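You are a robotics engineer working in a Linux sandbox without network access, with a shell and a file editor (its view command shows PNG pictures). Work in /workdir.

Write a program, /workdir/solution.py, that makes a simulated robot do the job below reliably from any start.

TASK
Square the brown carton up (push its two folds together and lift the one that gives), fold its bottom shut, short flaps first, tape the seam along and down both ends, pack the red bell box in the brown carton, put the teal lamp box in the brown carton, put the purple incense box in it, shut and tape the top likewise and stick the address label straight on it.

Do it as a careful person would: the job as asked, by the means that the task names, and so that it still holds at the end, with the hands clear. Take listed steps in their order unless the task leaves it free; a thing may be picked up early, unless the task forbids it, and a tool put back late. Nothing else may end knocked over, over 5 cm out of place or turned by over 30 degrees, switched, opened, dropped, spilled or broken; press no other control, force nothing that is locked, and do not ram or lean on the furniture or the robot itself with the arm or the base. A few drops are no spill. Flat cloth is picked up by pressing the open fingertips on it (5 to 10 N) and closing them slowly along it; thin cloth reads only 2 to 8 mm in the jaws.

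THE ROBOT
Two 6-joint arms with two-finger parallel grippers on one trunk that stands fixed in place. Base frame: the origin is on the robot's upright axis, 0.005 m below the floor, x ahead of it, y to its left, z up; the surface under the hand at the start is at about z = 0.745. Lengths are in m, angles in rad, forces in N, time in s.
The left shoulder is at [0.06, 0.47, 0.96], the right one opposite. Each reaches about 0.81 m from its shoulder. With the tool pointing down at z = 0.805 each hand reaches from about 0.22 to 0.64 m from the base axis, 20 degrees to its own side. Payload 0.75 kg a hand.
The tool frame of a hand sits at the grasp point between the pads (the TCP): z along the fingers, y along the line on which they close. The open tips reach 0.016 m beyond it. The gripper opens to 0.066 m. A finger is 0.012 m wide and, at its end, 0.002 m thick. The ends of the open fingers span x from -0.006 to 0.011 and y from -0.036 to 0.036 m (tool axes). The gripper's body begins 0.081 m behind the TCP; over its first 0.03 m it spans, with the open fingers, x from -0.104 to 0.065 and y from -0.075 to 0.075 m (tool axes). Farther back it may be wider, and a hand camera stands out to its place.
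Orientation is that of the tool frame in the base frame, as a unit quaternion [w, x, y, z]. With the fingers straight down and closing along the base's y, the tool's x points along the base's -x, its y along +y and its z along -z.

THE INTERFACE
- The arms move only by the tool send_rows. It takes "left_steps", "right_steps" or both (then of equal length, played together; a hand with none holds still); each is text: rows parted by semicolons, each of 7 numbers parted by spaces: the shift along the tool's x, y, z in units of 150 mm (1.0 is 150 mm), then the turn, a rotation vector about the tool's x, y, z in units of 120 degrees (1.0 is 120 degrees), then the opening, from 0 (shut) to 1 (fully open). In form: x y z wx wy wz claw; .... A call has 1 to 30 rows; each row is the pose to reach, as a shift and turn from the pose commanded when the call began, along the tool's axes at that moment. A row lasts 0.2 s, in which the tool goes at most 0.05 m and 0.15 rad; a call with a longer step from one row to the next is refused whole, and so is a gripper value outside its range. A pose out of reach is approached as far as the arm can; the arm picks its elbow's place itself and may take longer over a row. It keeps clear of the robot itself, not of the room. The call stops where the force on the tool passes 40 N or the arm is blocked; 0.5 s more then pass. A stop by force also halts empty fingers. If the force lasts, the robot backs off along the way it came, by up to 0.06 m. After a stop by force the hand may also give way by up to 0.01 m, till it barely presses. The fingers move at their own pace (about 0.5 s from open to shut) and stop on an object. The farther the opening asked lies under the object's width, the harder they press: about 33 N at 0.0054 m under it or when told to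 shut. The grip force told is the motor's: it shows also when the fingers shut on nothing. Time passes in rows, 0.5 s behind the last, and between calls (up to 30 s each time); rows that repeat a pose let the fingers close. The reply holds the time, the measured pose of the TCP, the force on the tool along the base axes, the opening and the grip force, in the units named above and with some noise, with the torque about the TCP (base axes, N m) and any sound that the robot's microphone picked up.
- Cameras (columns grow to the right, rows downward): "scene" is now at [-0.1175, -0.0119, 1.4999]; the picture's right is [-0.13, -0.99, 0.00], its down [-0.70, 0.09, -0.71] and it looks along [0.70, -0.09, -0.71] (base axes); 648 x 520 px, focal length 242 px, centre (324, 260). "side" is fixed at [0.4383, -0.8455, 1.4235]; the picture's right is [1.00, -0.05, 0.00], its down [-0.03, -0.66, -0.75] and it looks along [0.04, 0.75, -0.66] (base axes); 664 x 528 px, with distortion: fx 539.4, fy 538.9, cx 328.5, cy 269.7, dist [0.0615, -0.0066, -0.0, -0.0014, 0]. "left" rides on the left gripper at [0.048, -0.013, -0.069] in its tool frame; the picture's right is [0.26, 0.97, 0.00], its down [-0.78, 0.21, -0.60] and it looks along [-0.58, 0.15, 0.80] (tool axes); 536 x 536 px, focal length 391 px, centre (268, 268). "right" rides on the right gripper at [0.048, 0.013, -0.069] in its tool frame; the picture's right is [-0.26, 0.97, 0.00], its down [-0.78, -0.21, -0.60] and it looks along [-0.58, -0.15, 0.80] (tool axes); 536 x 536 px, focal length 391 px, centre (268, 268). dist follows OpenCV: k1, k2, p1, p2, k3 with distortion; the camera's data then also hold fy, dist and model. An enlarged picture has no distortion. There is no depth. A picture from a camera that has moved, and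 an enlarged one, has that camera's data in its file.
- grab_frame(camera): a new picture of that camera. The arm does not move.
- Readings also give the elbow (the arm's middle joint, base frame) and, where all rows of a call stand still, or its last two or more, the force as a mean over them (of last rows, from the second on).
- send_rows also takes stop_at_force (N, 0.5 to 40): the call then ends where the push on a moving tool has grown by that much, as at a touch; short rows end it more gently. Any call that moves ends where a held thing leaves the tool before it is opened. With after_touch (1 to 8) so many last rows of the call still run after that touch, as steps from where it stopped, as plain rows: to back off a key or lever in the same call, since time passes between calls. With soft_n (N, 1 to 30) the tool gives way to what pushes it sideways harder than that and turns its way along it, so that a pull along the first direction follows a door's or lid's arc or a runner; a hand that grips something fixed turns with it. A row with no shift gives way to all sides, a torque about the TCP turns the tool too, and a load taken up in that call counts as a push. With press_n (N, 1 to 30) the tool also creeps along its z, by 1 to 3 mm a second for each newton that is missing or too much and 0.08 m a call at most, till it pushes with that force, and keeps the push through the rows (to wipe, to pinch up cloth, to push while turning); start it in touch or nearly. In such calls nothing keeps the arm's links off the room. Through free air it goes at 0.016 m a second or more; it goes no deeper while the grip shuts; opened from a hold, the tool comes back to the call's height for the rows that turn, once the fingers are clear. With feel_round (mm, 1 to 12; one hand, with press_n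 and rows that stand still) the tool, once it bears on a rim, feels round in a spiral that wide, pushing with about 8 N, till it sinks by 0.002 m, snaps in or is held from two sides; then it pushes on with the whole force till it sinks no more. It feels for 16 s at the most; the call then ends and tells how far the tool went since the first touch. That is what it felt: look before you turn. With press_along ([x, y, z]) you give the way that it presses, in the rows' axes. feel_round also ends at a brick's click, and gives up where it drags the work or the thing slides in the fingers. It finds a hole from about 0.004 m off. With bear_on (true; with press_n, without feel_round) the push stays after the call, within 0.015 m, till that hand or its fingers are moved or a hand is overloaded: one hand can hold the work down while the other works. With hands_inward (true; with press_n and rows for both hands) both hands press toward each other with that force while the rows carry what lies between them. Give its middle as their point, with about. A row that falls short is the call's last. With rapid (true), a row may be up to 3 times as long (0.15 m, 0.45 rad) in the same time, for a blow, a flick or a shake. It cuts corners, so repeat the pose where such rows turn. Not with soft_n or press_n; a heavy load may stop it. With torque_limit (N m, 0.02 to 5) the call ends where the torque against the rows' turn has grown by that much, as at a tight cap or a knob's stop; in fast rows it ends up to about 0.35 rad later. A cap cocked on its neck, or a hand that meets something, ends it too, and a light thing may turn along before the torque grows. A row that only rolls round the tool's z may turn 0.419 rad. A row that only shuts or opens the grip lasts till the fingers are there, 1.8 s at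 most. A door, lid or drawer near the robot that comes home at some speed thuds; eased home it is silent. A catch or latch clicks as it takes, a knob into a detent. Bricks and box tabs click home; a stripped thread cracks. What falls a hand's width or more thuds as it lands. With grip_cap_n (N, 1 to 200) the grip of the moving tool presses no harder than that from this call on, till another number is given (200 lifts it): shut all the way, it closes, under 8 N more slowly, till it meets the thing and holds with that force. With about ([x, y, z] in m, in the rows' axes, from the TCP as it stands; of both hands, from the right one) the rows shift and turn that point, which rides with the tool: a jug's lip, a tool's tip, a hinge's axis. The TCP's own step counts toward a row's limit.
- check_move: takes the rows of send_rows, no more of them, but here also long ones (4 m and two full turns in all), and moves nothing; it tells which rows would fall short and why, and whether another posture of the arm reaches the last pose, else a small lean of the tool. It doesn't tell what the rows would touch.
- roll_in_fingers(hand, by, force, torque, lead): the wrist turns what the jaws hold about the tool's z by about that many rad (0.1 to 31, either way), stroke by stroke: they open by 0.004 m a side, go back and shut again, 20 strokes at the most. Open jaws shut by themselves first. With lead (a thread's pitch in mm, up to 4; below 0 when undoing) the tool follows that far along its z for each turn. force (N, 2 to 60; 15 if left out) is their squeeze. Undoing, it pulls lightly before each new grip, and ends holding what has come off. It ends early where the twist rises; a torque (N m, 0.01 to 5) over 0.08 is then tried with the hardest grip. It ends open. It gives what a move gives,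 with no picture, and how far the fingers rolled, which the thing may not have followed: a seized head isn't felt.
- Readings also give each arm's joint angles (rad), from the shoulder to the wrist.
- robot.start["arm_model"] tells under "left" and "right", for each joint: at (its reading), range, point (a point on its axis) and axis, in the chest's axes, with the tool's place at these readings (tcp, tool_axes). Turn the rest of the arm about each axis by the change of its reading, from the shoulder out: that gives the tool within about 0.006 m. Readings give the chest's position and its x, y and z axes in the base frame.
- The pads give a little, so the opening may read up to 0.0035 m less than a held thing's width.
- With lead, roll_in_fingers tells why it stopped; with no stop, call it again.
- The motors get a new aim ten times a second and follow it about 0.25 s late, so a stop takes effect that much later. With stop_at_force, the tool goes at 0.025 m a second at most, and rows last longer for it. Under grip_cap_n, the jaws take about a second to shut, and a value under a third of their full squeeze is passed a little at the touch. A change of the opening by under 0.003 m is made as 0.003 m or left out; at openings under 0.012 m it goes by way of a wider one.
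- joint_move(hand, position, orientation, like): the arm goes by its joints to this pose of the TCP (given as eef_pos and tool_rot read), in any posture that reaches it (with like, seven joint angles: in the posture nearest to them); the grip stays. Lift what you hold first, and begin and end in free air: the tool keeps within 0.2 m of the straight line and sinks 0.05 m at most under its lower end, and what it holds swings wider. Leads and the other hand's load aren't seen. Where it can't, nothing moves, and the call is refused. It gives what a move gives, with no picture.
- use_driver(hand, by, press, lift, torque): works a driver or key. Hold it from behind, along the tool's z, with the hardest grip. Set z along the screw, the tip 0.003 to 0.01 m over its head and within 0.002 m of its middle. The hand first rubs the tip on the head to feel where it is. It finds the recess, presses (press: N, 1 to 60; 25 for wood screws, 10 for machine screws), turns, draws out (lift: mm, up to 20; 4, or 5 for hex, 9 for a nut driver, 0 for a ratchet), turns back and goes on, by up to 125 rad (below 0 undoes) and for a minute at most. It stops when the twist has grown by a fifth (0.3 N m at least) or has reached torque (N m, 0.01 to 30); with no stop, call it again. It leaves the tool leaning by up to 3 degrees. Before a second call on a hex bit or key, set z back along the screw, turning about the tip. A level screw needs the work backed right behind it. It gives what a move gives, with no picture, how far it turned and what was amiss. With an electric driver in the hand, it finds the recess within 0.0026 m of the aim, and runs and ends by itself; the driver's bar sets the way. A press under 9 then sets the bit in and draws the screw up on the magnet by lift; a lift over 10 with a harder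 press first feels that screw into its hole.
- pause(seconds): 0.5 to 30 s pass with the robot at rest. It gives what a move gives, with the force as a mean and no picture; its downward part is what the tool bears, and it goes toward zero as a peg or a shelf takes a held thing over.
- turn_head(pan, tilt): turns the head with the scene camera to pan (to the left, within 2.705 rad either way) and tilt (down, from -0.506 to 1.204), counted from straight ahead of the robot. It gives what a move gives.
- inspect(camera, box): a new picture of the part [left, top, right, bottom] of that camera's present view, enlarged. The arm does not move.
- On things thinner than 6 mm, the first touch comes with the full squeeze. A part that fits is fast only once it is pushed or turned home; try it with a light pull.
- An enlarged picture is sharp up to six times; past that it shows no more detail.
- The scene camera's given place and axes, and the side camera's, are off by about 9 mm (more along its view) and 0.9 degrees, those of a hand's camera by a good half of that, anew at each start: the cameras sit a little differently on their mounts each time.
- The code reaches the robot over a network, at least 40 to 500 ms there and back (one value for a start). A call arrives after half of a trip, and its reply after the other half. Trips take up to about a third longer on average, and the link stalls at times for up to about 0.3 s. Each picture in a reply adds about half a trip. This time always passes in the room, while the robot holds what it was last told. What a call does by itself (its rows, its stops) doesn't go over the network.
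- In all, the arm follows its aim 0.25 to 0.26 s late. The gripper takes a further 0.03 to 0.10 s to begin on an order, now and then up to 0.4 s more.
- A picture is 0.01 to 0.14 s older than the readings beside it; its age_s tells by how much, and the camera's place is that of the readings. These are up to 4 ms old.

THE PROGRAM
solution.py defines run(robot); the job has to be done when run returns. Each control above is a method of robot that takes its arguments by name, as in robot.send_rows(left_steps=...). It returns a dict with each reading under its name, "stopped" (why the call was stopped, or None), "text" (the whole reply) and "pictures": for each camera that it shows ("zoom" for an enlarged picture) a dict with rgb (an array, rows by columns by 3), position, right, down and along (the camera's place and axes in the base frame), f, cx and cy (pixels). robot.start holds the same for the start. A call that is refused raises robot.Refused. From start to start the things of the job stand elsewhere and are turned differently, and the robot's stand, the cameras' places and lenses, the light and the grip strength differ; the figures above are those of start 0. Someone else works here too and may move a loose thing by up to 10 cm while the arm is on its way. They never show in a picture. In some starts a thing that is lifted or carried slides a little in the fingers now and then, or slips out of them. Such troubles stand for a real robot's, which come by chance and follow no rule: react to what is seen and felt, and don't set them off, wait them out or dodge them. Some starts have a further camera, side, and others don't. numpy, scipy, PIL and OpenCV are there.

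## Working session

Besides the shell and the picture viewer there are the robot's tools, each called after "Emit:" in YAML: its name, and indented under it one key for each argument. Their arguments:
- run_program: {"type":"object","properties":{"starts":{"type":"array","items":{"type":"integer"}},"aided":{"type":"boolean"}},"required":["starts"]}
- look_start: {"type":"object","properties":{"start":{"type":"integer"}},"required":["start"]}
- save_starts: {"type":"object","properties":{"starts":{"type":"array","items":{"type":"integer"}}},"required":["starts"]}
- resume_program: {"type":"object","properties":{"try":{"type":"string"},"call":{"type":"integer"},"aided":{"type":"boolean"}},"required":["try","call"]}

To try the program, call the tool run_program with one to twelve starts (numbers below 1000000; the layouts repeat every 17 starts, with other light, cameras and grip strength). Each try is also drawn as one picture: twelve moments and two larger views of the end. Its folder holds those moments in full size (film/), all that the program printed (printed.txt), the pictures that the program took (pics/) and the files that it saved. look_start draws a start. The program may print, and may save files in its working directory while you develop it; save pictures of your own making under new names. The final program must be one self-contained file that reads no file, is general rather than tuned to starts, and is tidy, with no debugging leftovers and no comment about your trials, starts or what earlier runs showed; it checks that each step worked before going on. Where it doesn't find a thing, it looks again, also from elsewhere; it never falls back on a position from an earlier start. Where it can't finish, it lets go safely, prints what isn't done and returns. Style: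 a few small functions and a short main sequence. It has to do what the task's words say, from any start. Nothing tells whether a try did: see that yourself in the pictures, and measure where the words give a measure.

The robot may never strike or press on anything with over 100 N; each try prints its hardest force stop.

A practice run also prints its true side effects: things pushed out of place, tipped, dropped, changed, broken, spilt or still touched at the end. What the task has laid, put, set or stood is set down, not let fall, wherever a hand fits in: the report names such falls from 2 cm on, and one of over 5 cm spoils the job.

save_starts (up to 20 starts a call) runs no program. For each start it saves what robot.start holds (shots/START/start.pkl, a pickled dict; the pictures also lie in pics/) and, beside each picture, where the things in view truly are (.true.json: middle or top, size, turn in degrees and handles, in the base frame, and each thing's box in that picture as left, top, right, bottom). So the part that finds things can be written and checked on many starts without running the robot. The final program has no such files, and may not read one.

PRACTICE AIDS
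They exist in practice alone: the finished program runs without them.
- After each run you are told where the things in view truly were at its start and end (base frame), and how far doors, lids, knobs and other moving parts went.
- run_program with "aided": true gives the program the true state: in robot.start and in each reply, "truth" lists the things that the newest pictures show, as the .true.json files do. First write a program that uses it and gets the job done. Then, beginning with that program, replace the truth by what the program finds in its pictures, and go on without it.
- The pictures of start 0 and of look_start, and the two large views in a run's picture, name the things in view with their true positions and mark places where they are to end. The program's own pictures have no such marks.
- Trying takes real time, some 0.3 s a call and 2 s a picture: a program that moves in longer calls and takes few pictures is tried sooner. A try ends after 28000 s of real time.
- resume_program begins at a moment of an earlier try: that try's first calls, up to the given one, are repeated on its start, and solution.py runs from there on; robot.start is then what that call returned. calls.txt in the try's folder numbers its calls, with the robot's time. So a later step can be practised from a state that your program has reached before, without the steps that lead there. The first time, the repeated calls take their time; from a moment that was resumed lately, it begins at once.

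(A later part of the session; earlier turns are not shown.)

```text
truly, at the start (base frame, m): brown carton middle [0.395, -0.15, 0.741], turned -69.0 degrees; red bell box middle [0.482, 0.181, 0.789], turned -88.0 degrees; brown carton inside top [0.354, -0.166, 0.828], turned -69.0 degrees; teal lamp box middle [0.485, 0.081, 0.782], turned -88.0 degrees; purple incense box middle [0.568, 0.133, 0.77], turned -88.0 degrees; address label middle [0.343, 0.127, 0.827], turned -88.0 degrees; label feeder middle [0.369, 0.128, 0.789], turned -88.0 degrees; brown carton left wall middle [0.382, -0.117, 0.748], turned to 2.0 degrees (shut 90.0, open 0.0); brown carton left bottom flap middle [0.299, -0.15, 0.748], turned to 0.0 degrees (shut 90.0, open 0.0); brown carton front bottom flap middle [0.308, -0.184, 0.741], turned to 0.0 degrees (shut 90.0, open 0.0); brown carton back wall middle [0.456, -0.308, 0.751], turned to 178.0 degrees (shut 90.0, open 0.0); brown carton back bottom flap middle [0.369, -0.342, 0.751], turned to 0.0 degrees (shut 90.0, open 0.0); brown carton left top flap middle [0.466, -0.085, 0.748], turned to 0.0 degrees (shut 90.0, open 0.0); brown carton front top flap middle [0.483, -0.116, 0.741], turned to 0.0 degrees (shut 90.0, open 0.0); order board middle [0.438, 0.13, 0.746], turned -88.0 degrees; brown carton back top flap middle [0.544, -0.275, 0.751], turned to 0.0 degrees (shut 90.0, open 0.0)
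truly, at the end (base frame, m): brown carton middle [0.291, -0.161, 0.876], turned -69.0 degrees; red bell box middle [0.482, 0.181, 0.789], turned -88.0 degrees; brown carton inside top [0.372, -0.13, 0.921], turned -69.0 degrees; teal lamp box middle [0.485, 0.081, 0.782], turned -88.0 degrees; purple incense box middle [0.568, 0.133, 0.77], turned -88.0 degrees; address label middle [0.343, 0.127, 0.827], turned -88.0 degrees; brown carton right bottom flap middle [0.402, -0.205, 0.921], turned to 92.5 degrees (shut 90.0, open 0.0); brown carton back bottom flap middle [0.422, -0.115, 0.952], turned to 53.4 degrees (shut 90.0, open 0.0); brown carton front bottom flap middle [0.323, -0.149, 0.953], turned to 53.0 degrees (shut 90.0, open 0.0); brown carton back wall middle [0.455, -0.103, 0.876], turned to 91.6 degrees (shut 90.0, open 0.0); red tape gun middle [0.49, -0.528, 0.781], turned 4.0 degrees; brown carton left bottom flap middle [0.343, -0.059, 0.924], turned to 88.6 degrees (shut 90.0, open 0.0); tape gun board middle [0.466, -0.543, 0.746], turned -78.0 degrees
truly, parts that move: brown carton left wall turns from 90 (shut) to 0 (open) degrees: 2 at the start, 2 to 135 on the way, 88.4 at the end; brown carton left bottom flap turns from 90 (shut) to 0 (open) degrees: 0 at the start, 0 to 107 on the way, 88.6 at the end; brown carton front bottom flap turns from 90 (shut) to 0 (open) degrees: 0 at the start, -0.6 to 90.3 on the way, 53 at the end; brown carton back wall turns from 90 (shut) to 0 (open) degrees: 178 at the start, 45 to 178 on the way, 91.6 at the end; brown carton back bottom flap turns from 90 (shut) to 0 (open) degrees: 0 at the start, -1 to 90.3 on the way, 53.4 at the end; brown carton left top flap turns from 90 (shut) to 0 (open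) degrees: 0 at the start, 0 to 0 on the way, -0 at the end; brown carton front top flap turns from 90 (shut) to 0 (open) degrees: 0 at the start, -0.5 to 1.6 on the way, 0.1 at the end; brown carton back top flap turns from 90 (shut) to 0 (open) degrees: 0 at the start, 0 to 4.9 on the way, 0.2 at the end
Stopped: a hand was stopped on its way. Not done: shut and tape its bottom, turn it over, pack the three boxes, shut and tape its top, stick the label on.

start 130: the program ran to its end; ended at 942 s after 291 calls; force stops 0; side effects: none; picture: runs/126_start130/film.png
truly, at the start (base frame, m): brown carton middle [0.415, -0.123, 0.745], turned -114.0 degrees; red bell box middle [0.55, 0.154, 0.793], turned -104.0 degrees; brown carton inside top [0.374, -0.105, 0.832], turned -114.0 degrees; teal lamp box middle [0.526, 0.057, 0.786], turned -104.0 degrees; purple incense box middle [0.62, 0.085, 0.774], turned -104.0 degrees; address label middle [0.402, 0.139, 0.831], turned -104.0 degrees; red tape gun middle [0.334, -0.532, 0.785], turned -14.0 degrees; label feeder middle [0.427, 0.133, 0.793], turned -104.0 degrees; tape gun board middle [0.351, -0.54, 0.75], turned -103.0 degrees; brown carton right top flap middle [0.414, -0.347, 0.748], turned to -0.0 degrees (shut 90.0, open 0.0); brown carton back top flap middle [0.432, -0.316, 0.755], turned to 0.0 degrees (shut 90.0, open 0.0); brown carton right wall middle [0.332, -0.311, 0.748], turned to 2.0 degrees (shut 90.0, open 0.0); order board middle [0.494, 0.116, 0.75], turned -104.0 degrees; brown carton back wall middle [0.346, -0.278, 0.755], turned to 178.0 degrees (shut 90.0, open 0.0); brown carton left bottom flap middle [0.346, -0.054, 0.752], turned to 0.0 degrees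 (shut 90.0, open 0.0); brown carton front bottom flap middle [0.329, -0.085, 0.745], turned to 0.0 degrees (shut 90.0, open 0.0)
truly, at the end (base frame, m): brown carton middle [0.284, -0.163, 0.88], turned -68.0 degrees; red bell box middle [0.55, 0.154, 0.793], turned -104.0 degrees; brown carton inside top [0.365, -0.13, 0.925], turned -68.0 degrees; teal lamp box middle [0.526, 0.057, 0.786], turned -104.0 degrees; purple incense box middle [0.62, 0.085, 0.774], turned -104.0 degrees; address label middle [0.402, 0.139, 0.831], turned -104.0 degrees; brown carton right bottom flap middle [0.396, -0.205, 0.927], turned to 90.0 degrees (shut 90.0, open 0.0); brown carton right wall middle [0.411, -0.245, 0.88], turned to 88.6 degrees (shut 90.0, open 0.0); brown carton back bottom flap middle [0.407, -0.118, 0.931], turned to 90.3 degrees (shut 90.0, open 0.0); brown carton front bottom flap middle [0.324, -0.147, 0.931], turned to 90.2 degrees (shut 90.0, open 0.0); brown carton right top flap middle [0.411, -0.245, 0.79], turned to -0.0 degrees (shut 90.0, open 0.0); brown carton back wall middle [0.447, -0.102, 0.88], turned to 91.4 degrees (shut 90.0, open 0.0); red tape gun middle [0.334, -0.518, 0.785], turned -1.0 degrees; brown carton left bottom flap middle [0.336, -0.059, 0.927], turned to 90.0 degrees (shut 90.0, open 0.0); label feeder middle [0.427, 0.133, 0.793], turned -104.0 degrees; tape gun board middle [0.351, -0.54, 0.75], turned -103.0 degrees
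truly, parts that move: brown carton right top flap turns from 90 (shut) to 0 (open) degrees: -0 at the start, -0 to -0 on the way, -0 at the end; brown carton back top flap turns from 90 (shut) to 0 (open) degrees: 0 at the start, 0 to 2.6 on the way, 0 at the end; brown carton right wall turns from 90 (shut) to 0 (open) degrees: 2 at the start, 2 to 135 on the way, 88.6 at the end; brown carton back wall turns from 90 (shut) to 0 (open) degrees: 178 at the start, 45 to 178 on the way, 91.4 at the end; brown carton left bottom flap turns from 90 (shut) to 0 (open) degrees: 0 at the start, 0 to 106.8 on the way, 90 at the end; brown carton front bottom flap turns from 90 (shut) to 0 (open) degrees: 0 at the start, -0.9 to 90.3 on the way, 90.2 at the end; brown carton right bottom flap turns from 90 (shut) to 0 (open) degrees: -0 at the start, -0 to 149.8 on the way, 90 at the end; brown carton back bottom flap turns from 90 (shut) to 0 (open) degrees: 0 at the start, -1.1 to 90.3 on the way, 90.3 at the end
Stopped: there is no place where the arms can work. Not done: turn it over, pack the three boxes, shut and tape its top, stick the label on.

start 131: the program ran to its end; ended at 759 s after 196 calls; force stops 0; side effects: none; picture: runs/126_start131/film.png
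truly, at the start (base frame, m): red bell box middle [0.514, 0.124, 0.798], turned -99.0 degrees; brown carton inside top [0.341, -0.217, 0.837], turned -91.0 degrees; teal lamp box middle [0.497, 0.025, 0.79], turned -99.0 degrees; purple incense box middle [0.589, 0.061, 0.778], turned -99.0 degrees; address label middle [0.367, 0.098, 0.836], turned -99.0 degrees; label feeder middle [0.393, 0.093, 0.798], turned -99.0 degrees; order board middle [0.461, 0.082, 0.754], turned -99.0 degrees; brown carton back wall middle [0.383, -0.387, 0.76], turned to 178.0 degrees (shut 90.0, open 0.0); brown carton back top flap middle [0.477, -0.388, 0.76], turned to 0.0 degrees (shut 90.0, open 0.0); brown carton left wall middle [0.386, -0.182, 0.757], turned to 2.0 degrees (shut 90.0, open 0.0); brown carton back bottom flap middle [0.29, -0.386, 0.76], turned to 0.0 degrees (shut 90.0, open 0.0); brown carton right wall middle [0.383, -0.422, 0.753], turned to 2.0 degrees (shut 90.0, open 0.0); brown carton front top flap middle [0.479, -0.218, 0.75], turned to 0.0 degrees (shut 90.0, open 0.0); brown carton front bottom flap middle [0.292, -0.216, 0.75], turned to 0.0 degrees (shut 90.0, open 0.0); brown carton left top flap middle [0.476, -0.183, 0.757], turned to 0.0 degrees (shut 90.0, open 0.0); brown carton left bottom flap middle [0.296, -0.181, 0.757], turned to 0.0 degrees (shut 90.0, open 0.0)
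truly, at the end (base frame, m): brown carton middle [0.373, -0.198, 0.75], turned -83.0 degrees; red bell box middle [0.514, 0.124, 0.798], turned -99.0 degrees; brown carton inside top [0.329, -0.204, 0.837], turned -83.0 degrees; teal lamp box middle [0.497, 0.025, 0.79], turned -99.0 degrees; purple incense box middle [0.589, 0.061, 0.778], turned -99.0 degrees; address label middle [0.367, 0.098, 0.836], turned -99.0 degrees; brown carton back top flap middle [0.488, -0.355, 0.76], turned to 0.0 degrees (shut 90.0, open 0.0); brown carton right top flap middle [0.489, -0.39, 0.753], turned to 0.0 degrees (shut 90.0, open 0.0); brown carton back wall middle [0.395, -0.367, 0.76], turned to 178.0 degrees (shut 90.0, open 0.0); lantern parts board middle [0.827, -0.364, 1.369], turned -99.0 degrees; brown carton right wall middle [0.4, -0.402, 0.753], turned to 2.0 degrees (shut 90.0, open 0.0); brown carton back bottom flap middle [0.302, -0.379, 0.76], turned to 0.0 degrees (shut 90.0, open 0.0); brown carton right bottom flap middle [0.31, -0.413, 0.753], turned to 0.0 degrees (shut 90.0, open 0.0)
truly, parts that move: brown carton back wall turns from 90 (shut) to 0 (open) degrees: 178 at the start, 178 to 178 on the way, 178 at the end; brown carton back top flap turns from 90 (shut) to 0 (open) degrees: 0 at the start, 0 to 0 on the way, 0 at the end; brown carton left wall turns from 90 (shut) to 0 (open) degrees: 2 at the start, 2 to 2 on the way, 2 at the end; brown carton back bottom flap turns from 90 (shut) to 0 (open) degrees: 0 at the start, 0 to 0 on the way, 0 at the end; brown carton right wall turns from 90 (shut) to 0 (open) degrees: 2 at the start, 2 to 2 on the way, 2 at the end; brown carton front top flap turns from 90 (shut) to 0 (open) degrees: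 0 at the start, 0 to 0 on the way, -0 at the end; brown carton front bottom flap turns from 90 (shut) to 0 (open) degrees: 0 at the start, 0 to 0 on the way, -0 at the end; brown carton left top flap turns from 90 (shut) to 0 (open) degrees: 0 at the start, 0 to 0.1 on the way, 0.1 at the end
Stopped: the carton does not open. Not done: open the carton, square it up, shut and tape its bottom, turn it over, pack the three boxes, shut and tape its top, stick the label on.

start 132: the program ran to its end; ended at 990 s after 282 calls; force stops 0; side effects: none; picture: runs/126_start132/film.png
truly, at the start (base frame, m): brown carton middle [0.465, -0.129, 0.748], turned -91.0 degrees; red bell box middle [0.506, 0.187, 0.796], turned -89.0 degrees; brown carton inside top [0.421, -0.128, 0.835], turned -91.0 degrees; teal lamp box middle [0.508, 0.087, 0.788], turned -89.0 degrees; purple incense box middle [0.592, 0.139, 0.776], turned -89.0 degrees; address label middle [0.367, 0.135, 0.833], turned -89.0 degrees; label feeder middle [0.393, 0.136, 0.796], turned -89.0 degrees; brown carton left bottom flap middle [0.376, -0.092, 0.755], turned to 0.0 degrees (shut 90.0, open 0.0); order board middle [0.462, 0.137, 0.752], turned -89.0 degrees; brown carton front bottom flap middle [0.371, -0.127, 0.748], turned to 0.0 degrees (shut 90.0, open 0.0); brown carton left wall middle [0.466, -0.094, 0.755], turned to 2.0 degrees (shut 90.0, open 0.0); brown carton back bottom flap middle [0.367, -0.297, 0.758], turned to 0.0 degrees (shut 90.0, open 0.0); brown carton right bottom flap middle [0.37, -0.332, 0.751], turned to -0.0 degrees (shut 90.0, open 0.0); brown carton back wall middle [0.461, -0.299, 0.758], turned to 178.0 degrees (shut 90.0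, open 0.0); brown carton left top flap middle [0.556, -0.096, 0.755], turned to 0.0 degrees (shut 90.0, open 0.0); brown carton front top flap middle [0.559, -0.131, 0.748], turned to 0.0 degrees (shut 90.0, open 0.0)
truly, at the end (base frame, m): brown carton middle [0.313, -0.154, 0.883], turned -72.0 degrees; red bell box middle [0.506, 0.187, 0.796], turned -89.0 degrees; brown carton inside top [0.395, -0.127, 0.927], turned -72.0 degrees; teal lamp box middle [0.508, 0.087, 0.788], turned -89.0 degrees; purple incense box middle [0.592, 0.139, 0.776], turned -89.0 degrees; address label middle [0.367, 0.135, 0.833], turned -89.0 degrees; brown carton right bottom flap middle [0.422, -0.205, 0.929], turned to 90.0 degrees (shut 90.0, open 0.0); brown carton right wall middle [0.434, -0.246, 0.883], turned to 87.9 degrees (shut 90.0, open 0.0); brown carton back bottom flap middle [0.439, -0.12, 0.933], turned to 90.3 degrees (shut 90.0, open 0.0); brown carton front bottom flap middle [0.354, -0.141, 0.933], turned to 90.2 degrees (shut 90.0, open 0.0); brown carton right top flap middle [0.434, -0.246, 0.793], turned to -0.0 degrees (shut 90.0, open 0.0); brown carton back wall middle [0.48, -0.106, 0.883], turned to 92.1 degrees (shut 90.0, open 0.0); red tape gun middle [0.432, -0.558, 0.787], turned 11.0 degrees; brown carton left bottom flap middle [0.371, -0.056, 0.929], turned to 90.0 degrees (shut 90.0, open 0.0); tape gun board middle [0.463, -0.55, 0.752], turned -80.0 degrees; label feeder middle [0.393, 0.136, 0.796], turned -89.0 degrees
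truly, parts that move: brown carton left bottom flap turns from 90 (shut) to 0 (open) degrees: 0 at the start, 0 to 108.3 on the way, 90 at the end; brown carton front bottom flap turns from 90 (shut) to 0 (open) degrees: 0 at the start, -1.1 to 90.3 on the way, 90.2 at the end; brown carton left wall turns from 90 (shut) to 0 (open) degrees: 2 at the start, 2 to 135 on the way, 87.9 at the end; brown carton back bottom flap turns from 90 (shut) to 0 (open) degrees: 0 at the start, -1.7 to 90.3 on the way, 90.3 at the end; brown carton right bottom flap turns from 90 (shut) to 0 (open) degrees: -0 at the start, -0 to 147.7 on the way, 90 at the end; brown carton back wall turns from 90 (shut) to 0 (open) degrees: 178 at the start, 45 to 178 on the way, 92.1 at the end; brown carton left top flap turns from 90 (shut) to 0 (open) degrees: 0 at the start, -1.3 to 0 on the way, -1.2 at the end; brown carton front top flap turns from 90 (shut) to 0 (open) degrees: 0 at the start, -1.1 to 1.8 on the way, 0.6 at the end
Stopped: there is no place where the arms can work. Not done: turn it over, pack the three boxes, shut and tape its top, stick the label on.

start 133: the program ran to its end; ended at 953 s after 291 calls; force stops 0; side effects: none; picture: runs/126_start133/film.png
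truly, at the start (base frame, m): brown carton middle [0.45, -0.121, 0.735], turned -102.0 degrees; red bell box middle [0.581, 0.173, 0.782], turned -102.0 degrees; brown carton inside top [0.407, -0.111, 0.821], turned -102.0 degrees; teal lamp box middle [0.559, 0.075, 0.775], turned -102.0 degrees; purple incense box middle [0.653, 0.106, 0.763], turned -102.0 degrees; address label middle [0.433, 0.154, 0.82], turned -102.0 degrees; brown carton back bottom flap middle [0.323, -0.267, 0.744], turned to 0.0 degrees (shut 90.0, open 0.0); brown carton front bottom flap middle [0.359, -0.101, 0.735], turned to 0.0 degrees (shut 90.0, open 0.0); brown carton left bottom flap middle [0.37, -0.068, 0.741], turned to 0.0 degrees (shut 90.0, open 0.0); brown carton back wall middle [0.414, -0.287, 0.744], turned to 178.0 degrees (shut 90.0, open 0.0); brown carton left wall middle [0.458, -0.087, 0.741], turned to 2.0 degrees (shut 90.0, open 0.0); brown carton back top flap middle [0.506, -0.307, 0.744], turned to 0.0 degrees (shut 90.0, open 0.0); brown carton front top flap middle [0.542, -0.141, 0.735], turned to 0.0 degrees (shut 90.0, open 0.0); brown carton left top flap middle [0.546, -0.106, 0.741], turned to 0.0 degrees (shut 90.0, open 0.0)
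truly, at the end (base frame, m): brown carton middle [0.312, -0.19, 0.869], turned -72.0 degrees; red bell box middle [0.581, 0.173, 0.782], turned -102.0 degrees; brown carton inside top [0.394, -0.163, 0.914], turned -72.0 degrees; teal lamp box middle [0.559, 0.075, 0.775], turned -102.0 degrees; purple incense box middle [0.653, 0.106, 0.763], turned -102.0 degrees; address label middle [0.433, 0.154, 0.82], turned -102.0 degrees; brown carton back bottom flap middle [0.438, -0.155, 0.92], turned to 90.3 degrees (shut 90.0, open 0.0); brown carton front bottom flap middle [0.353, -0.176, 0.92], turned to 90.2 degrees (shut 90.0, open 0.0); brown carton back wall middle [0.479, -0.141, 0.869], turned to 92.2 degrees (shut 90.0, open 0.0); brown carton left bottom flap middle [0.369, -0.091, 0.916], turned to 90.0 degrees (shut 90.0, open 0.0); red tape gun middle [0.343, -0.52, 0.774], turned 0.0 degrees; lantern plinth middle [0.841, -0.323, 1.418], turned -102.0 degrees; label feeder middle [0.459, 0.148, 0.782], turned -102.0 degrees; lantern parts board middle [0.871, -0.33, 1.354], turned -102.0 degrees
truly, parts that move: brown carton back bottom flap turns from 90 (shut) to 0 (open) degrees: 0 at the start, -1.3 to 90.3 on the way, 90.3 at the end; brown carton front bottom flap turns from 90 (shut) to 0 (open) degrees: 0 at the start, -1.5 to 90.3 on the way, 90.2 at the end; brown carton left bottom flap turns from 90 (shut) to 0 (open) degrees: 0 at the start, 0 to 105.3 on the way, 90 at the end; brown carton back wall turns from 90 (shut) to 0 (open) degrees: 178 at the start, 45 to 178 on the way, 92.2 at the end; brown carton left wall turns from 90 (shut) to 0 (open) degrees: 2 at the start, 2 to 135 on the way, 87.8 at the end; brown carton back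 top flap turns from 90 (shut) to 0 (open) degrees: 0 at the start, -0.1 to 2 on the way, -0.1 at the end; brown carton front top flap turns from 90 (shut) to 0 (open) degrees: 0 at the start, -0.4 to 2.4 on the way, 0.5 at the end; brown carton left top flap turns from 90 (shut) to 0 (open) degrees: 0 at the start, 0 to 0 on the way, -0 at the end
Stopped: there is no place where the arms can work. Not done: turn it over, pack the three boxes, shut and tape its top, stick the label on.

start 134: the program ran to its end; ended at 964 s after 277 calls; force stops 0; side effects: none; picture: runs/126_start134/film.png
truly, at the start (base frame, m): brown carton middle [0.471, -0.164, 0.741], turned -88.0 degrees; red bell box middle [0.524, 0.153, 0.789], turned -88.0 degrees; brown carton inside top [0.426, -0.166, 0.828], turned -88.0 degrees; teal lamp box middle [0.528, 0.053, 0.781], turned -88.0 degrees; purple incense box middle [0.611, 0.106, 0.769], turned -88.0 degrees; address label middle [0.386, 0.098, 0.827], turned -88.0 degrees; brown carton front bottom flap middle [0.377, -0.168, 0.741], turned to 0.0 degrees (shut 90.0, open 0.0); brown carton left bottom flap middle [0.38, -0.132, 0.748], turned to 0.0 degrees (shut 90.0, open 0.0); brown carton back bottom flap middle [0.384, -0.337, 0.751], turned to 0.0 degrees (shut 90.0, open 0.0); brown carton left wall middle [0.47, -0.129, 0.748], turned to 2.0 degrees (shut 90.0, open 0.0); brown carton back wall middle [0.477, -0.334, 0.751], turned to 178.0 degrees (shut 90.0, open 0.0); brown carton left top flap middle [0.559, -0.126, 0.748], turned to 0.0 degrees (shut 90.0, open 0.0); brown carton front top flap middle [0.565, -0.161, 0.741], turned to 0.0 degrees (shut 90.0, open 0.0); brown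 carton back top flap middle [0.571, -0.33, 0.751], turned to 0.0 degrees (shut 90.0, open 0.0); label feeder middle [0.412, 0.099, 0.789], turned -88.0 degrees; order board middle [0.481, 0.102, 0.745], turned -88.0 degrees
truly, at the end (base frame, m): brown carton middle [0.313, -0.197, 0.876], turned -70.0 degrees; red bell box middle [0.524, 0.153, 0.789], turned -88.0 degrees; brown carton inside top [0.395, -0.168, 0.921], turned -70.0 degrees; teal lamp box middle [0.528, 0.053, 0.781], turned -88.0 degrees; purple incense box middle [0.611, 0.106, 0.769], turned -88.0 degrees; address label middle [0.386, 0.098, 0.827], turned -88.0 degrees; brown carton back bottom flap middle [0.438, -0.158, 0.926], turned to 90.3 degrees (shut 90.0, open 0.0); brown carton front bottom flap middle [0.354, -0.182, 0.926], turned to 90.2 degrees (shut 90.0, open 0.0); brown carton back wall middle [0.478, -0.143, 0.876], turned to 92.0 degrees (shut 90.0, open 0.0); brown carton left bottom flap middle [0.368, -0.097, 0.923], turned to 90.0 degrees (shut 90.0, open 0.0); red tape gun middle [0.48, -0.593, 0.78], turned 3.0 degrees
truly, parts that move: brown carton front bottom flap turns from 90 (shut) to 0 (open) degrees: 0 at the start, -1.4 to 90.3 on the way, 90.2 at the end; brown carton left bottom flap turns from 90 (shut) to 0 (open) degrees: 0 at the start, 0 to 108 on the way, 90 at the end; brown carton back bottom flap turns from 90 (shut) to 0 (open) degrees: 0 at the start, -1 to 90.3 on the way, 90.3 at the end; brown carton left wall turns from 90 (shut) to 0 (open) degrees: 2 at the start, 2 to 135 on the way, 88 at the end; brown carton back wall turns from 90 (shut) to 0 (open) degrees: 178 at the start, 45 to 178 on the way, 92 at the end; brown carton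 left top flap turns from 90 (shut) to 0 (open) degrees: 0 at the start, -0.5 to 0 on the way, -0.4 at the end; brown carton front top flap turns from 90 (shut) to 0 (open) degrees: 0 at the start, -0.4 to 3.4 on the way, 0.6 at the end; brown carton back top flap turns from 90 (shut) to 0 (open) degrees: 0 at the start, -0.6 to 5 on the way, -0.6 at the end
Stopped: there is no place where the arms can work. Not done: turn it over, pack the three boxes, shut and tape its top, stick the label on.

start 135: the program ran to its end; ended at 916 s after 284 calls; force stops 0; side effects: none; picture: runs/126_start135/film.png
truly, at the start (base frame, m): brown carton middle [0.333, -0.19, 0.74], turned -94.0 degrees; red bell box middle [0.463, 0.121, 0.788], turned -95.0 degrees; brown carton inside top [0.289, -0.187, 0.827], turned -94.0 degrees; teal lamp box middle [0.456, 0.021, 0.78], turned -95.0 degrees; purple incense box middle [0.544, 0.065, 0.768], turned -95.0 degrees; address label middle [0.32, 0.082, 0.826], turned -95.0 degrees; label feeder middle [0.346, 0.08, 0.788], turned -95.0 degrees; brown carton left wall middle [0.336, -0.155, 0.747], turned to 2.0 degrees (shut 90.0, open 0.0); brown carton left top flap middle [0.426, -0.162, 0.747], turned to 0.0 degrees (shut 90.0, open 0.0); brown carton front top flap middle [0.427, -0.197, 0.74], turned to 0.0 degrees (shut 90.0, open 0.0); brown carton back wall middle [0.321, -0.36, 0.75], turned to 178.0 degrees (shut 90.0, open 0.0); brown carton left bottom flap middle [0.246, -0.149, 0.747], turned to 0.0 degrees (shut 90.0, open 0.0); brown carton front bottom flap middle [0.24, -0.184, 0.74], turned to 0.0 degrees (shut 90.0, open 0.0); order board middle [0.415, 0.075, 0.744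], turned -95.0 degrees; brown carton back top flap middle [0.415, -0.367, 0.75], turned to 0.0 degrees (shut 90.0, open 0.0); brown carton back bottom flap middle [0.227, -0.353, 0.75], turned to 0.0 degrees (shut 90.0, open 0.0)
truly, at the end (base frame, m): brown carton middle [0.268, -0.222, 0.875], turned -69.0 degrees; red bell box middle [0.463, 0.121, 0.788], turned -95.0 degrees; brown carton inside top [0.349, -0.191, 0.92], turned -69.0 degrees; teal lamp box middle [0.456, 0.021, 0.78], turned -95.0 degrees; purple incense box middle [0.544, 0.065, 0.768], turned -95.0 degrees; address label middle [0.32, 0.082, 0.826], turned -95.0 degrees; brown carton right bottom flap middle [0.379, -0.267, 0.92], turned to 92.1 degrees (shut 90.0, open 0.0); brown carton right wall middle [0.393, -0.308, 0.875], turned to 87.8 degrees (shut 90.0, open 0.0); brown carton back bottom flap middle [0.392, -0.181, 0.925], turned to 90.3 degrees (shut 90.0, open 0.0); brown carton front bottom flap middle [0.308, -0.206, 0.925], turned to 90.2 degrees (shut 90.0, open 0.0); brown carton back wall middle [0.432, -0.166, 0.875], turned to 92.2 degrees (shut 90.0, open 0.0); lantern plinth middle [0.788, -0.336, 1.423], turned -95.0 degrees; brown carton left bottom flap middle [0.321, -0.121, 0.922], turned to 90.0 degrees (shut 90.0, open 0.0); brown carton right top flap middle [0.393, -0.308, 0.785], turned to -0.0 degrees (shut 90.0, open 0.0); lantern parts board middle [0.818, -0.338, 1.359], turned -95.0 degrees; brown carton back top flap middle [0.432, -0.166, 0.781], turned to 0.2 degrees (shut 90.0, open 0.0)
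truly, parts that move: brown carton left wall turns from 90 (shut) to 0 (open) degrees: 2 at the start, 2 to 135 on the way, 87.8 at the end; brown carton left top flap turns from 90 (shut) to 0 (open) degrees: 0 at the start, 0 to 0.1 on the way, 0.1 at the end; brown carton front top flap turns from 90 (shut) to 0 (open) degrees: 0 at the start, 0 to 1.3 on the way, 1 at the end; brown carton back wall turns from 90 (shut) to 0 (open) degrees: 178 at the start, 45 to 178 on the way, 92.2 at the end; brown carton left bottom flap turns from 90 (shut) to 0 (open) degrees: 0 at the start, 0 to 109.8 on the way, 90 at the end; brown carton front bottom flap turns from 90 (shut) to 0 (open) degrees: 0 at the start, -2.9 to 90.3 on the way, 90.2 at the end; brown carton back top flap turns from 90 (shut) to 0 (open) degrees: 0 at the start, 0 to 2.4 on the way, 0.2 at the end; brown carton back bottom flap turns from 90 (shut) to 0 (open) degrees: 0 at the start, -3.2 to 90.3 on the way, 90.3 at the end
Stopped: there is no place where the arms can work. Not done: turn it over, pack the three boxes, shut and tape its top, stick the label on.

start 136: the program ran to its end; ended at 928 s after 287 calls; force stops 0; side effects: none; picture: runs/126_start136/film.png
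truly, at the start (base frame, m): brown carton middle [0.411, -0.132, 0.74], turned -82.0 degrees; red bell box middle [0.431, 0.189, 0.788], turned -82.0 degrees; brown carton inside top [0.367, -0.138, 0.827], turned -82.0 degrees; teal lamp box middle [0.445, 0.09, 0.78], turned -82.0 degrees; purple incense box middle [0.522, 0.151, 0.768], turned -82.0 degrees; address label middle [0.3, 0.12, 0.826], turned -82.0 degrees; label feeder middle [0.325, 0.124, 0.788], turned -82.0 degrees; brown carton left bottom flap middle [0.317, -0.11, 0.747], turned to 0.0 degrees (shut 90.0, open 0.0); brown carton front bottom flap middle [0.318, -0.145, 0.74], turned to 0.0 degrees (shut 90.0, open 0.0); brown carton left wall middle [0.406, -0.097, 0.747], turned to 2.0 degrees (shut 90.0, open 0.0); order board middle [0.394, 0.133, 0.744], turned -82.0 degrees; brown carton back bottom flap middle [0.342, -0.313, 0.75], turned to 0.0 degrees (shut 90.0, open 0.0); brown carton left top flap middle [0.495, -0.085, 0.747], turned to 0.0 degrees (shut 90.0, open 0.0); brown carton back wall middle [0.435, -0.3, 0.75], turned to 178.0 degrees (shut 90.0, open 0.0); brown carton right bottom flap middle [0.351, -0.348, 0.743], turned to -0.0 degrees (shut 90.0, open 0.0); brown carton front top flap middle [0.504, -0.119, 0.74], turned to 0.0 degrees (shut 90.0, open 0.0)
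truly, at the end (base frame, m): brown carton middle [0.287, -0.172, 0.875], turned -68.0 degrees; red bell box middle [0.431, 0.189, 0.788], turned -82.0 degrees; brown carton inside top [0.368, -0.14, 0.92], turned -68.0 degrees; teal lamp box middle [0.445, 0.09, 0.78], turned -82.0 degrees; purple incense box middle [0.522, 0.151, 0.768], turned -82.0 degrees; address label middle [0.3, 0.12, 0.826], turned -82.0 degrees; brown carton right bottom flap middle [0.399, -0.215, 0.922], turned to 90.0 degrees (shut 90.0, open 0.0); brown carton right wall middle [0.414, -0.255, 0.875], turned to 88.6 degrees (shut 90.0, open 0.0); brown carton back bottom flap middle [0.41, -0.128, 0.925], turned to 90.3 degrees (shut 90.0, open 0.0); brown carton front bottom flap middle [0.328, -0.156, 0.925], turned to 90.2 degrees (shut 90.0, open 0.0); brown carton back wall middle [0.45, -0.112, 0.875], turned to 91.4 degrees (shut 90.0, open 0.0); brown carton right top flap middle [0.414, -0.256, 0.785], turned to -0.0 degrees (shut 90.0, open 0.0); red tape gun middle [0.468, -0.553, 0.779], turned 8.0 degrees; brown carton left bottom flap middle [0.339, -0.069, 0.922], turned to 90.0 degrees (shut 90.0, open 0.0); tape gun board middle [0.49, -0.55, 0.744], turned -82.0 degrees
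truly, parts that move: brown carton left bottom flap turns from 90 (shut) to 0 (open) degrees: 0 at the start, 0 to 106.6 on the way, 90 at the end; brown carton front bottom flap turns from 90 (shut) to 0 (open) degrees: 0 at the start, -0.6 to 90.3 on the way, 90.2 at the end; brown carton left wall turns from 90 (shut) to 0 (open) degrees: 2 at the start, 2 to 135 on the way, 88.6 at the end; brown carton back bottom flap turns from 90 (shut) to 0 (open) degrees: 0 at the start, -2.5 to 90.3 on the way, 90.3 at the end; brown carton left top flap turns from 90 (shut) to 0 (open) degrees: 0 at the start, 0 to 0 on the way, 0 at the end; brown carton back wall turns from 90 (shut) to 0 (open) degrees: 178 at the start, 45 to 178 on the way, 91.4 at the end; brown carton right bottom flap turns from 90 (shut) to 0 (open) degrees: -0 at the start, -0 to 150.4 on the way, 90 at the end; brown carton front top flap turns from 90 (shut) to 0 (open) degrees: 0 at the start, 0 to 1.4 on the way, 1 at the end
Stopped: there is no place where the arms can work. Not done: turn it over, pack the three boxes, shut and tape its top, stick the label on.

start 137: the program ran to its end; ended at 923 s after 276 calls; force stops 0; side effects: none; picture: runs/126_start137/film.png
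truly, at the start (base frame, m): brown carton middle [0.416, -0.099, 0.735], turned -95.0 degrees; red bell box middle [0.521, 0.23, 0.783], turned -94.0 degrees; brown carton inside top [0.371, -0.096, 0.822], turned -95.0 degrees; teal lamp box middle [0.514, 0.13, 0.775], turned -94.0 degrees; purple incense box middle [0.603, 0.174, 0.763], turned -94.0 degrees; address label middle [0.378, 0.19, 0.821], turned -94.0 degrees; label feeder middle [0.404, 0.188, 0.783], turned -94.0 degrees; brown carton left bottom flap middle [0.329, -0.057, 0.742], turned to 0.0 degrees (shut 90.0, open 0.0); brown carton front bottom flap middle [0.322, -0.092, 0.735], turned to 0.0 degrees (shut 90.0, open 0.0); brown carton left wall middle [0.418, -0.064, 0.742], turned to 2.0 degrees (shut 90.0, open 0.0); order board middle [0.473, 0.184, 0.739], turned -94.0 degrees; brown carton back bottom flap middle [0.308, -0.261, 0.745], turned to 0.0 degrees (shut 90.0, open 0.0); brown carton right bottom flap middle [0.309, -0.296, 0.738], turned to -0.0 degrees (shut 90.0, open 0.0); brown carton back wall middle [0.402, -0.268, 0.745], turned to 178.0 degrees (shut 90.0, open 0.0); brown carton left top flap middle [0.508, -0.071, 0.742], turned to 0.0 degrees (shut 90.0, open 0.0); brown carton front top flap middle [0.509, -0.107, 0.735], turned to 0.0 degrees (shut 90.0, open 0.0)
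truly, at the end (base frame, m): brown carton middle [0.304, -0.163, 0.87], turned -67.0 degrees; red bell box middle [0.521, 0.23, 0.783], turned -94.0 degrees; brown carton inside top [0.384, -0.129, 0.914], turned -67.0 degrees; teal lamp box middle [0.514, 0.13, 0.775], turned -94.0 degrees; purple incense box middle [0.603, 0.174, 0.763], turned -94.0 degrees; address label middle [0.378, 0.19, 0.821], turned -94.0 degrees; brown carton right bottom flap middle [0.417, -0.204, 0.915], turned to 91.5 degrees (shut 90.0, open 0.0); brown carton right wall middle [0.432, -0.245, 0.87], turned to 87.9 degrees (shut 90.0, open 0.0); brown carton front bottom flap middle [0.344, -0.146, 0.92], turned to 90.2 degrees (shut 90.0, open 0.0); brown carton back bottom flap middle [0.426, -0.118, 0.92], turned to 90.3 degrees (shut 90.0, open 0.0); red tape gun middle [0.412, -0.506, 0.774], turned 3.0 degrees; brown carton right top flap middle [0.432, -0.245, 0.78], turned to 0.0 degrees (shut 90.0, open 0.0); brown carton back wall middle [0.466, -0.101, 0.87], turned to 92.1 degrees (shut 90.0, open 0.0); brown carton left bottom flap middle [0.353, -0.06, 0.917], turned to 90.0 degrees (shut 90.0, open 0.0); label feeder middle [0.404, 0.188, 0.783], turned -94.0 degrees; tape gun board middle [0.434, -0.507, 0.739], turned -87.0 degrees
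truly, parts that move: brown carton left bottom flap turns from 90 (shut) to 0 (open) degrees: 0 at the start, 0 to 105.9 on the way, 90 at the end; brown carton front bottom flap turns from 90 (shut) to 0 (open) degrees: 0 at the start, -0.8 to 90.3 on the way, 90.2 at the end; brown carton left wall turns from 90 (shut) to 0 (open) degrees: 2 at the start, 2 to 135 on the way, 87.9 at the end; brown carton back bottom flap turns from 90 (shut) to 0 (open) degrees: 0 at the start, -1.8 to 90.3 on the way, 90.3 at the end; brown carton right bottom flap turns from 90 (shut) to 0 (open) degrees: -0 at the start, -0 to 150.5 on the way, 91.5 at the end; brown carton back wall turns from 90 (shut) to 0 (open) degrees: 178 at the start, 45 to 178 on the way, 92.1 at the end; brown carton left top flap turns from 90 (shut) to 0 (open) degrees: 0 at the start, 0 to 0 on the way, -0 at the end; brown carton front top flap turns from 90 (shut) to 0 (open) degrees: 0 at the start, -0.9 to 1.3 on the way, 1 at the end
Stopped: there is no place where the arms can work. Not done: turn it over, pack the three boxes, shut and tape its top, stick the label on.
```

```bash
cd /workdir && cp final_v4.py solution.py; cat odd.sh tr.sh; ls dev; ls runs/126_start129 runs/126_start131; cat dev/stub.py; wc dev/rec.py
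```

```text
#!/bin/bash
# odd.sh RUNPREFIX: only the unusual lines of the logs
cd /workdir; python3 - "$@" <<'P'
import sys,glob,re
for d in sorted(glob.glob(f'runs/{sys.argv[1]}*')):
    print('##',d[5:]); steps=[]
    for l in open(d+'/log.txt'):
        l=re.sub(r' +',' ',l.strip()).replace('; the commanded pose is now the measured one','').replace(' (the readings are from after the stop)','').replace('the force on the tool passed its limit at ','').replace('[ ','[').replace(', approached as far as the arm can','')
        if l.startswith('=='): steps.append(l.split()[1]+':'+l.split()[-2]); continue
        if 'overbend' in l and 'held thing' in l or ' rips ' in l or l.endswith('heard: snap') or l.startswith('gauge'): continue
        m=re.search(r'room (-?\d+)',l)
        if m and int(m[1])>=2: continue
        m=re.search(r'\] [a-z ]+ \[([\d., ]+)\] moved\[(.*?)\] (\S+)',l)
        if m:
            e=re.search(r'err\[(.*?)\]',l); big=max(abs(int(x)) for x in m[2].split())>15 or abs(int(m[3]))>5+9*('hand' in l)
            if float(m[1].split(',')[0])>.6 and not(e and max(abs(int(x)) for x in e[1].split())>4) and not(big and len(steps)>2 and 'box' not in l): continue
        print(re.sub(r' [bflr][bt]f=(89|90|91)','',l).replace(' carton','')[:210 if 'FAILED' in l else 130])
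    print(*steps)
P
#!/bin/bash
# tr.sh RUN A Z: condensed trace
awk -v a=$2 -v z=$3 '$1>=a && $1<=z' /workdir/runs/$1/trace.txt | sed -E 's/^([0-9]+) [0-9]+ /\1 /; s/ +/ /g; s/\[ /[/g; s/ \| [lr] F/ /g; s/0\.([0-9]+)/.\1/g; s/,//g; s/ t90//' | awk '{k=$0; sub(/^[0-9]+ [^ ]+ \[[^]]*\]/,"",k); sub(/\[[^]]*\]/,"",k); if(k!=p) print; p=k}' | cut -c1-${4:-130}
__pycache__
calfit.py
calfit2.py
core.py
core_v1.py
dbg.py
diag.py
dry.py
ed.py
fk.py
handview.py
kin.py
kp.py
layouts.pkl
layouts.py
lib.py
ortho.py
plan.py
pnp.pkl
pnp.py
rec.py
servo.py
servofit.py
sight.py
sight_v1.py
stages.py
stages_v1.py
stub.py
runs/126_start129:
calls.txt
film
film.png
pics
printed.txt
solution.py

runs/126_start131:
calls.txt
film
film.png
pics
printed.txt
solution.py
import sys; sys.path.insert(0,'/workdir/dev')
from rec import *
def run(robot): drive(robot)
 146  660 9466 dev/rec.py
```

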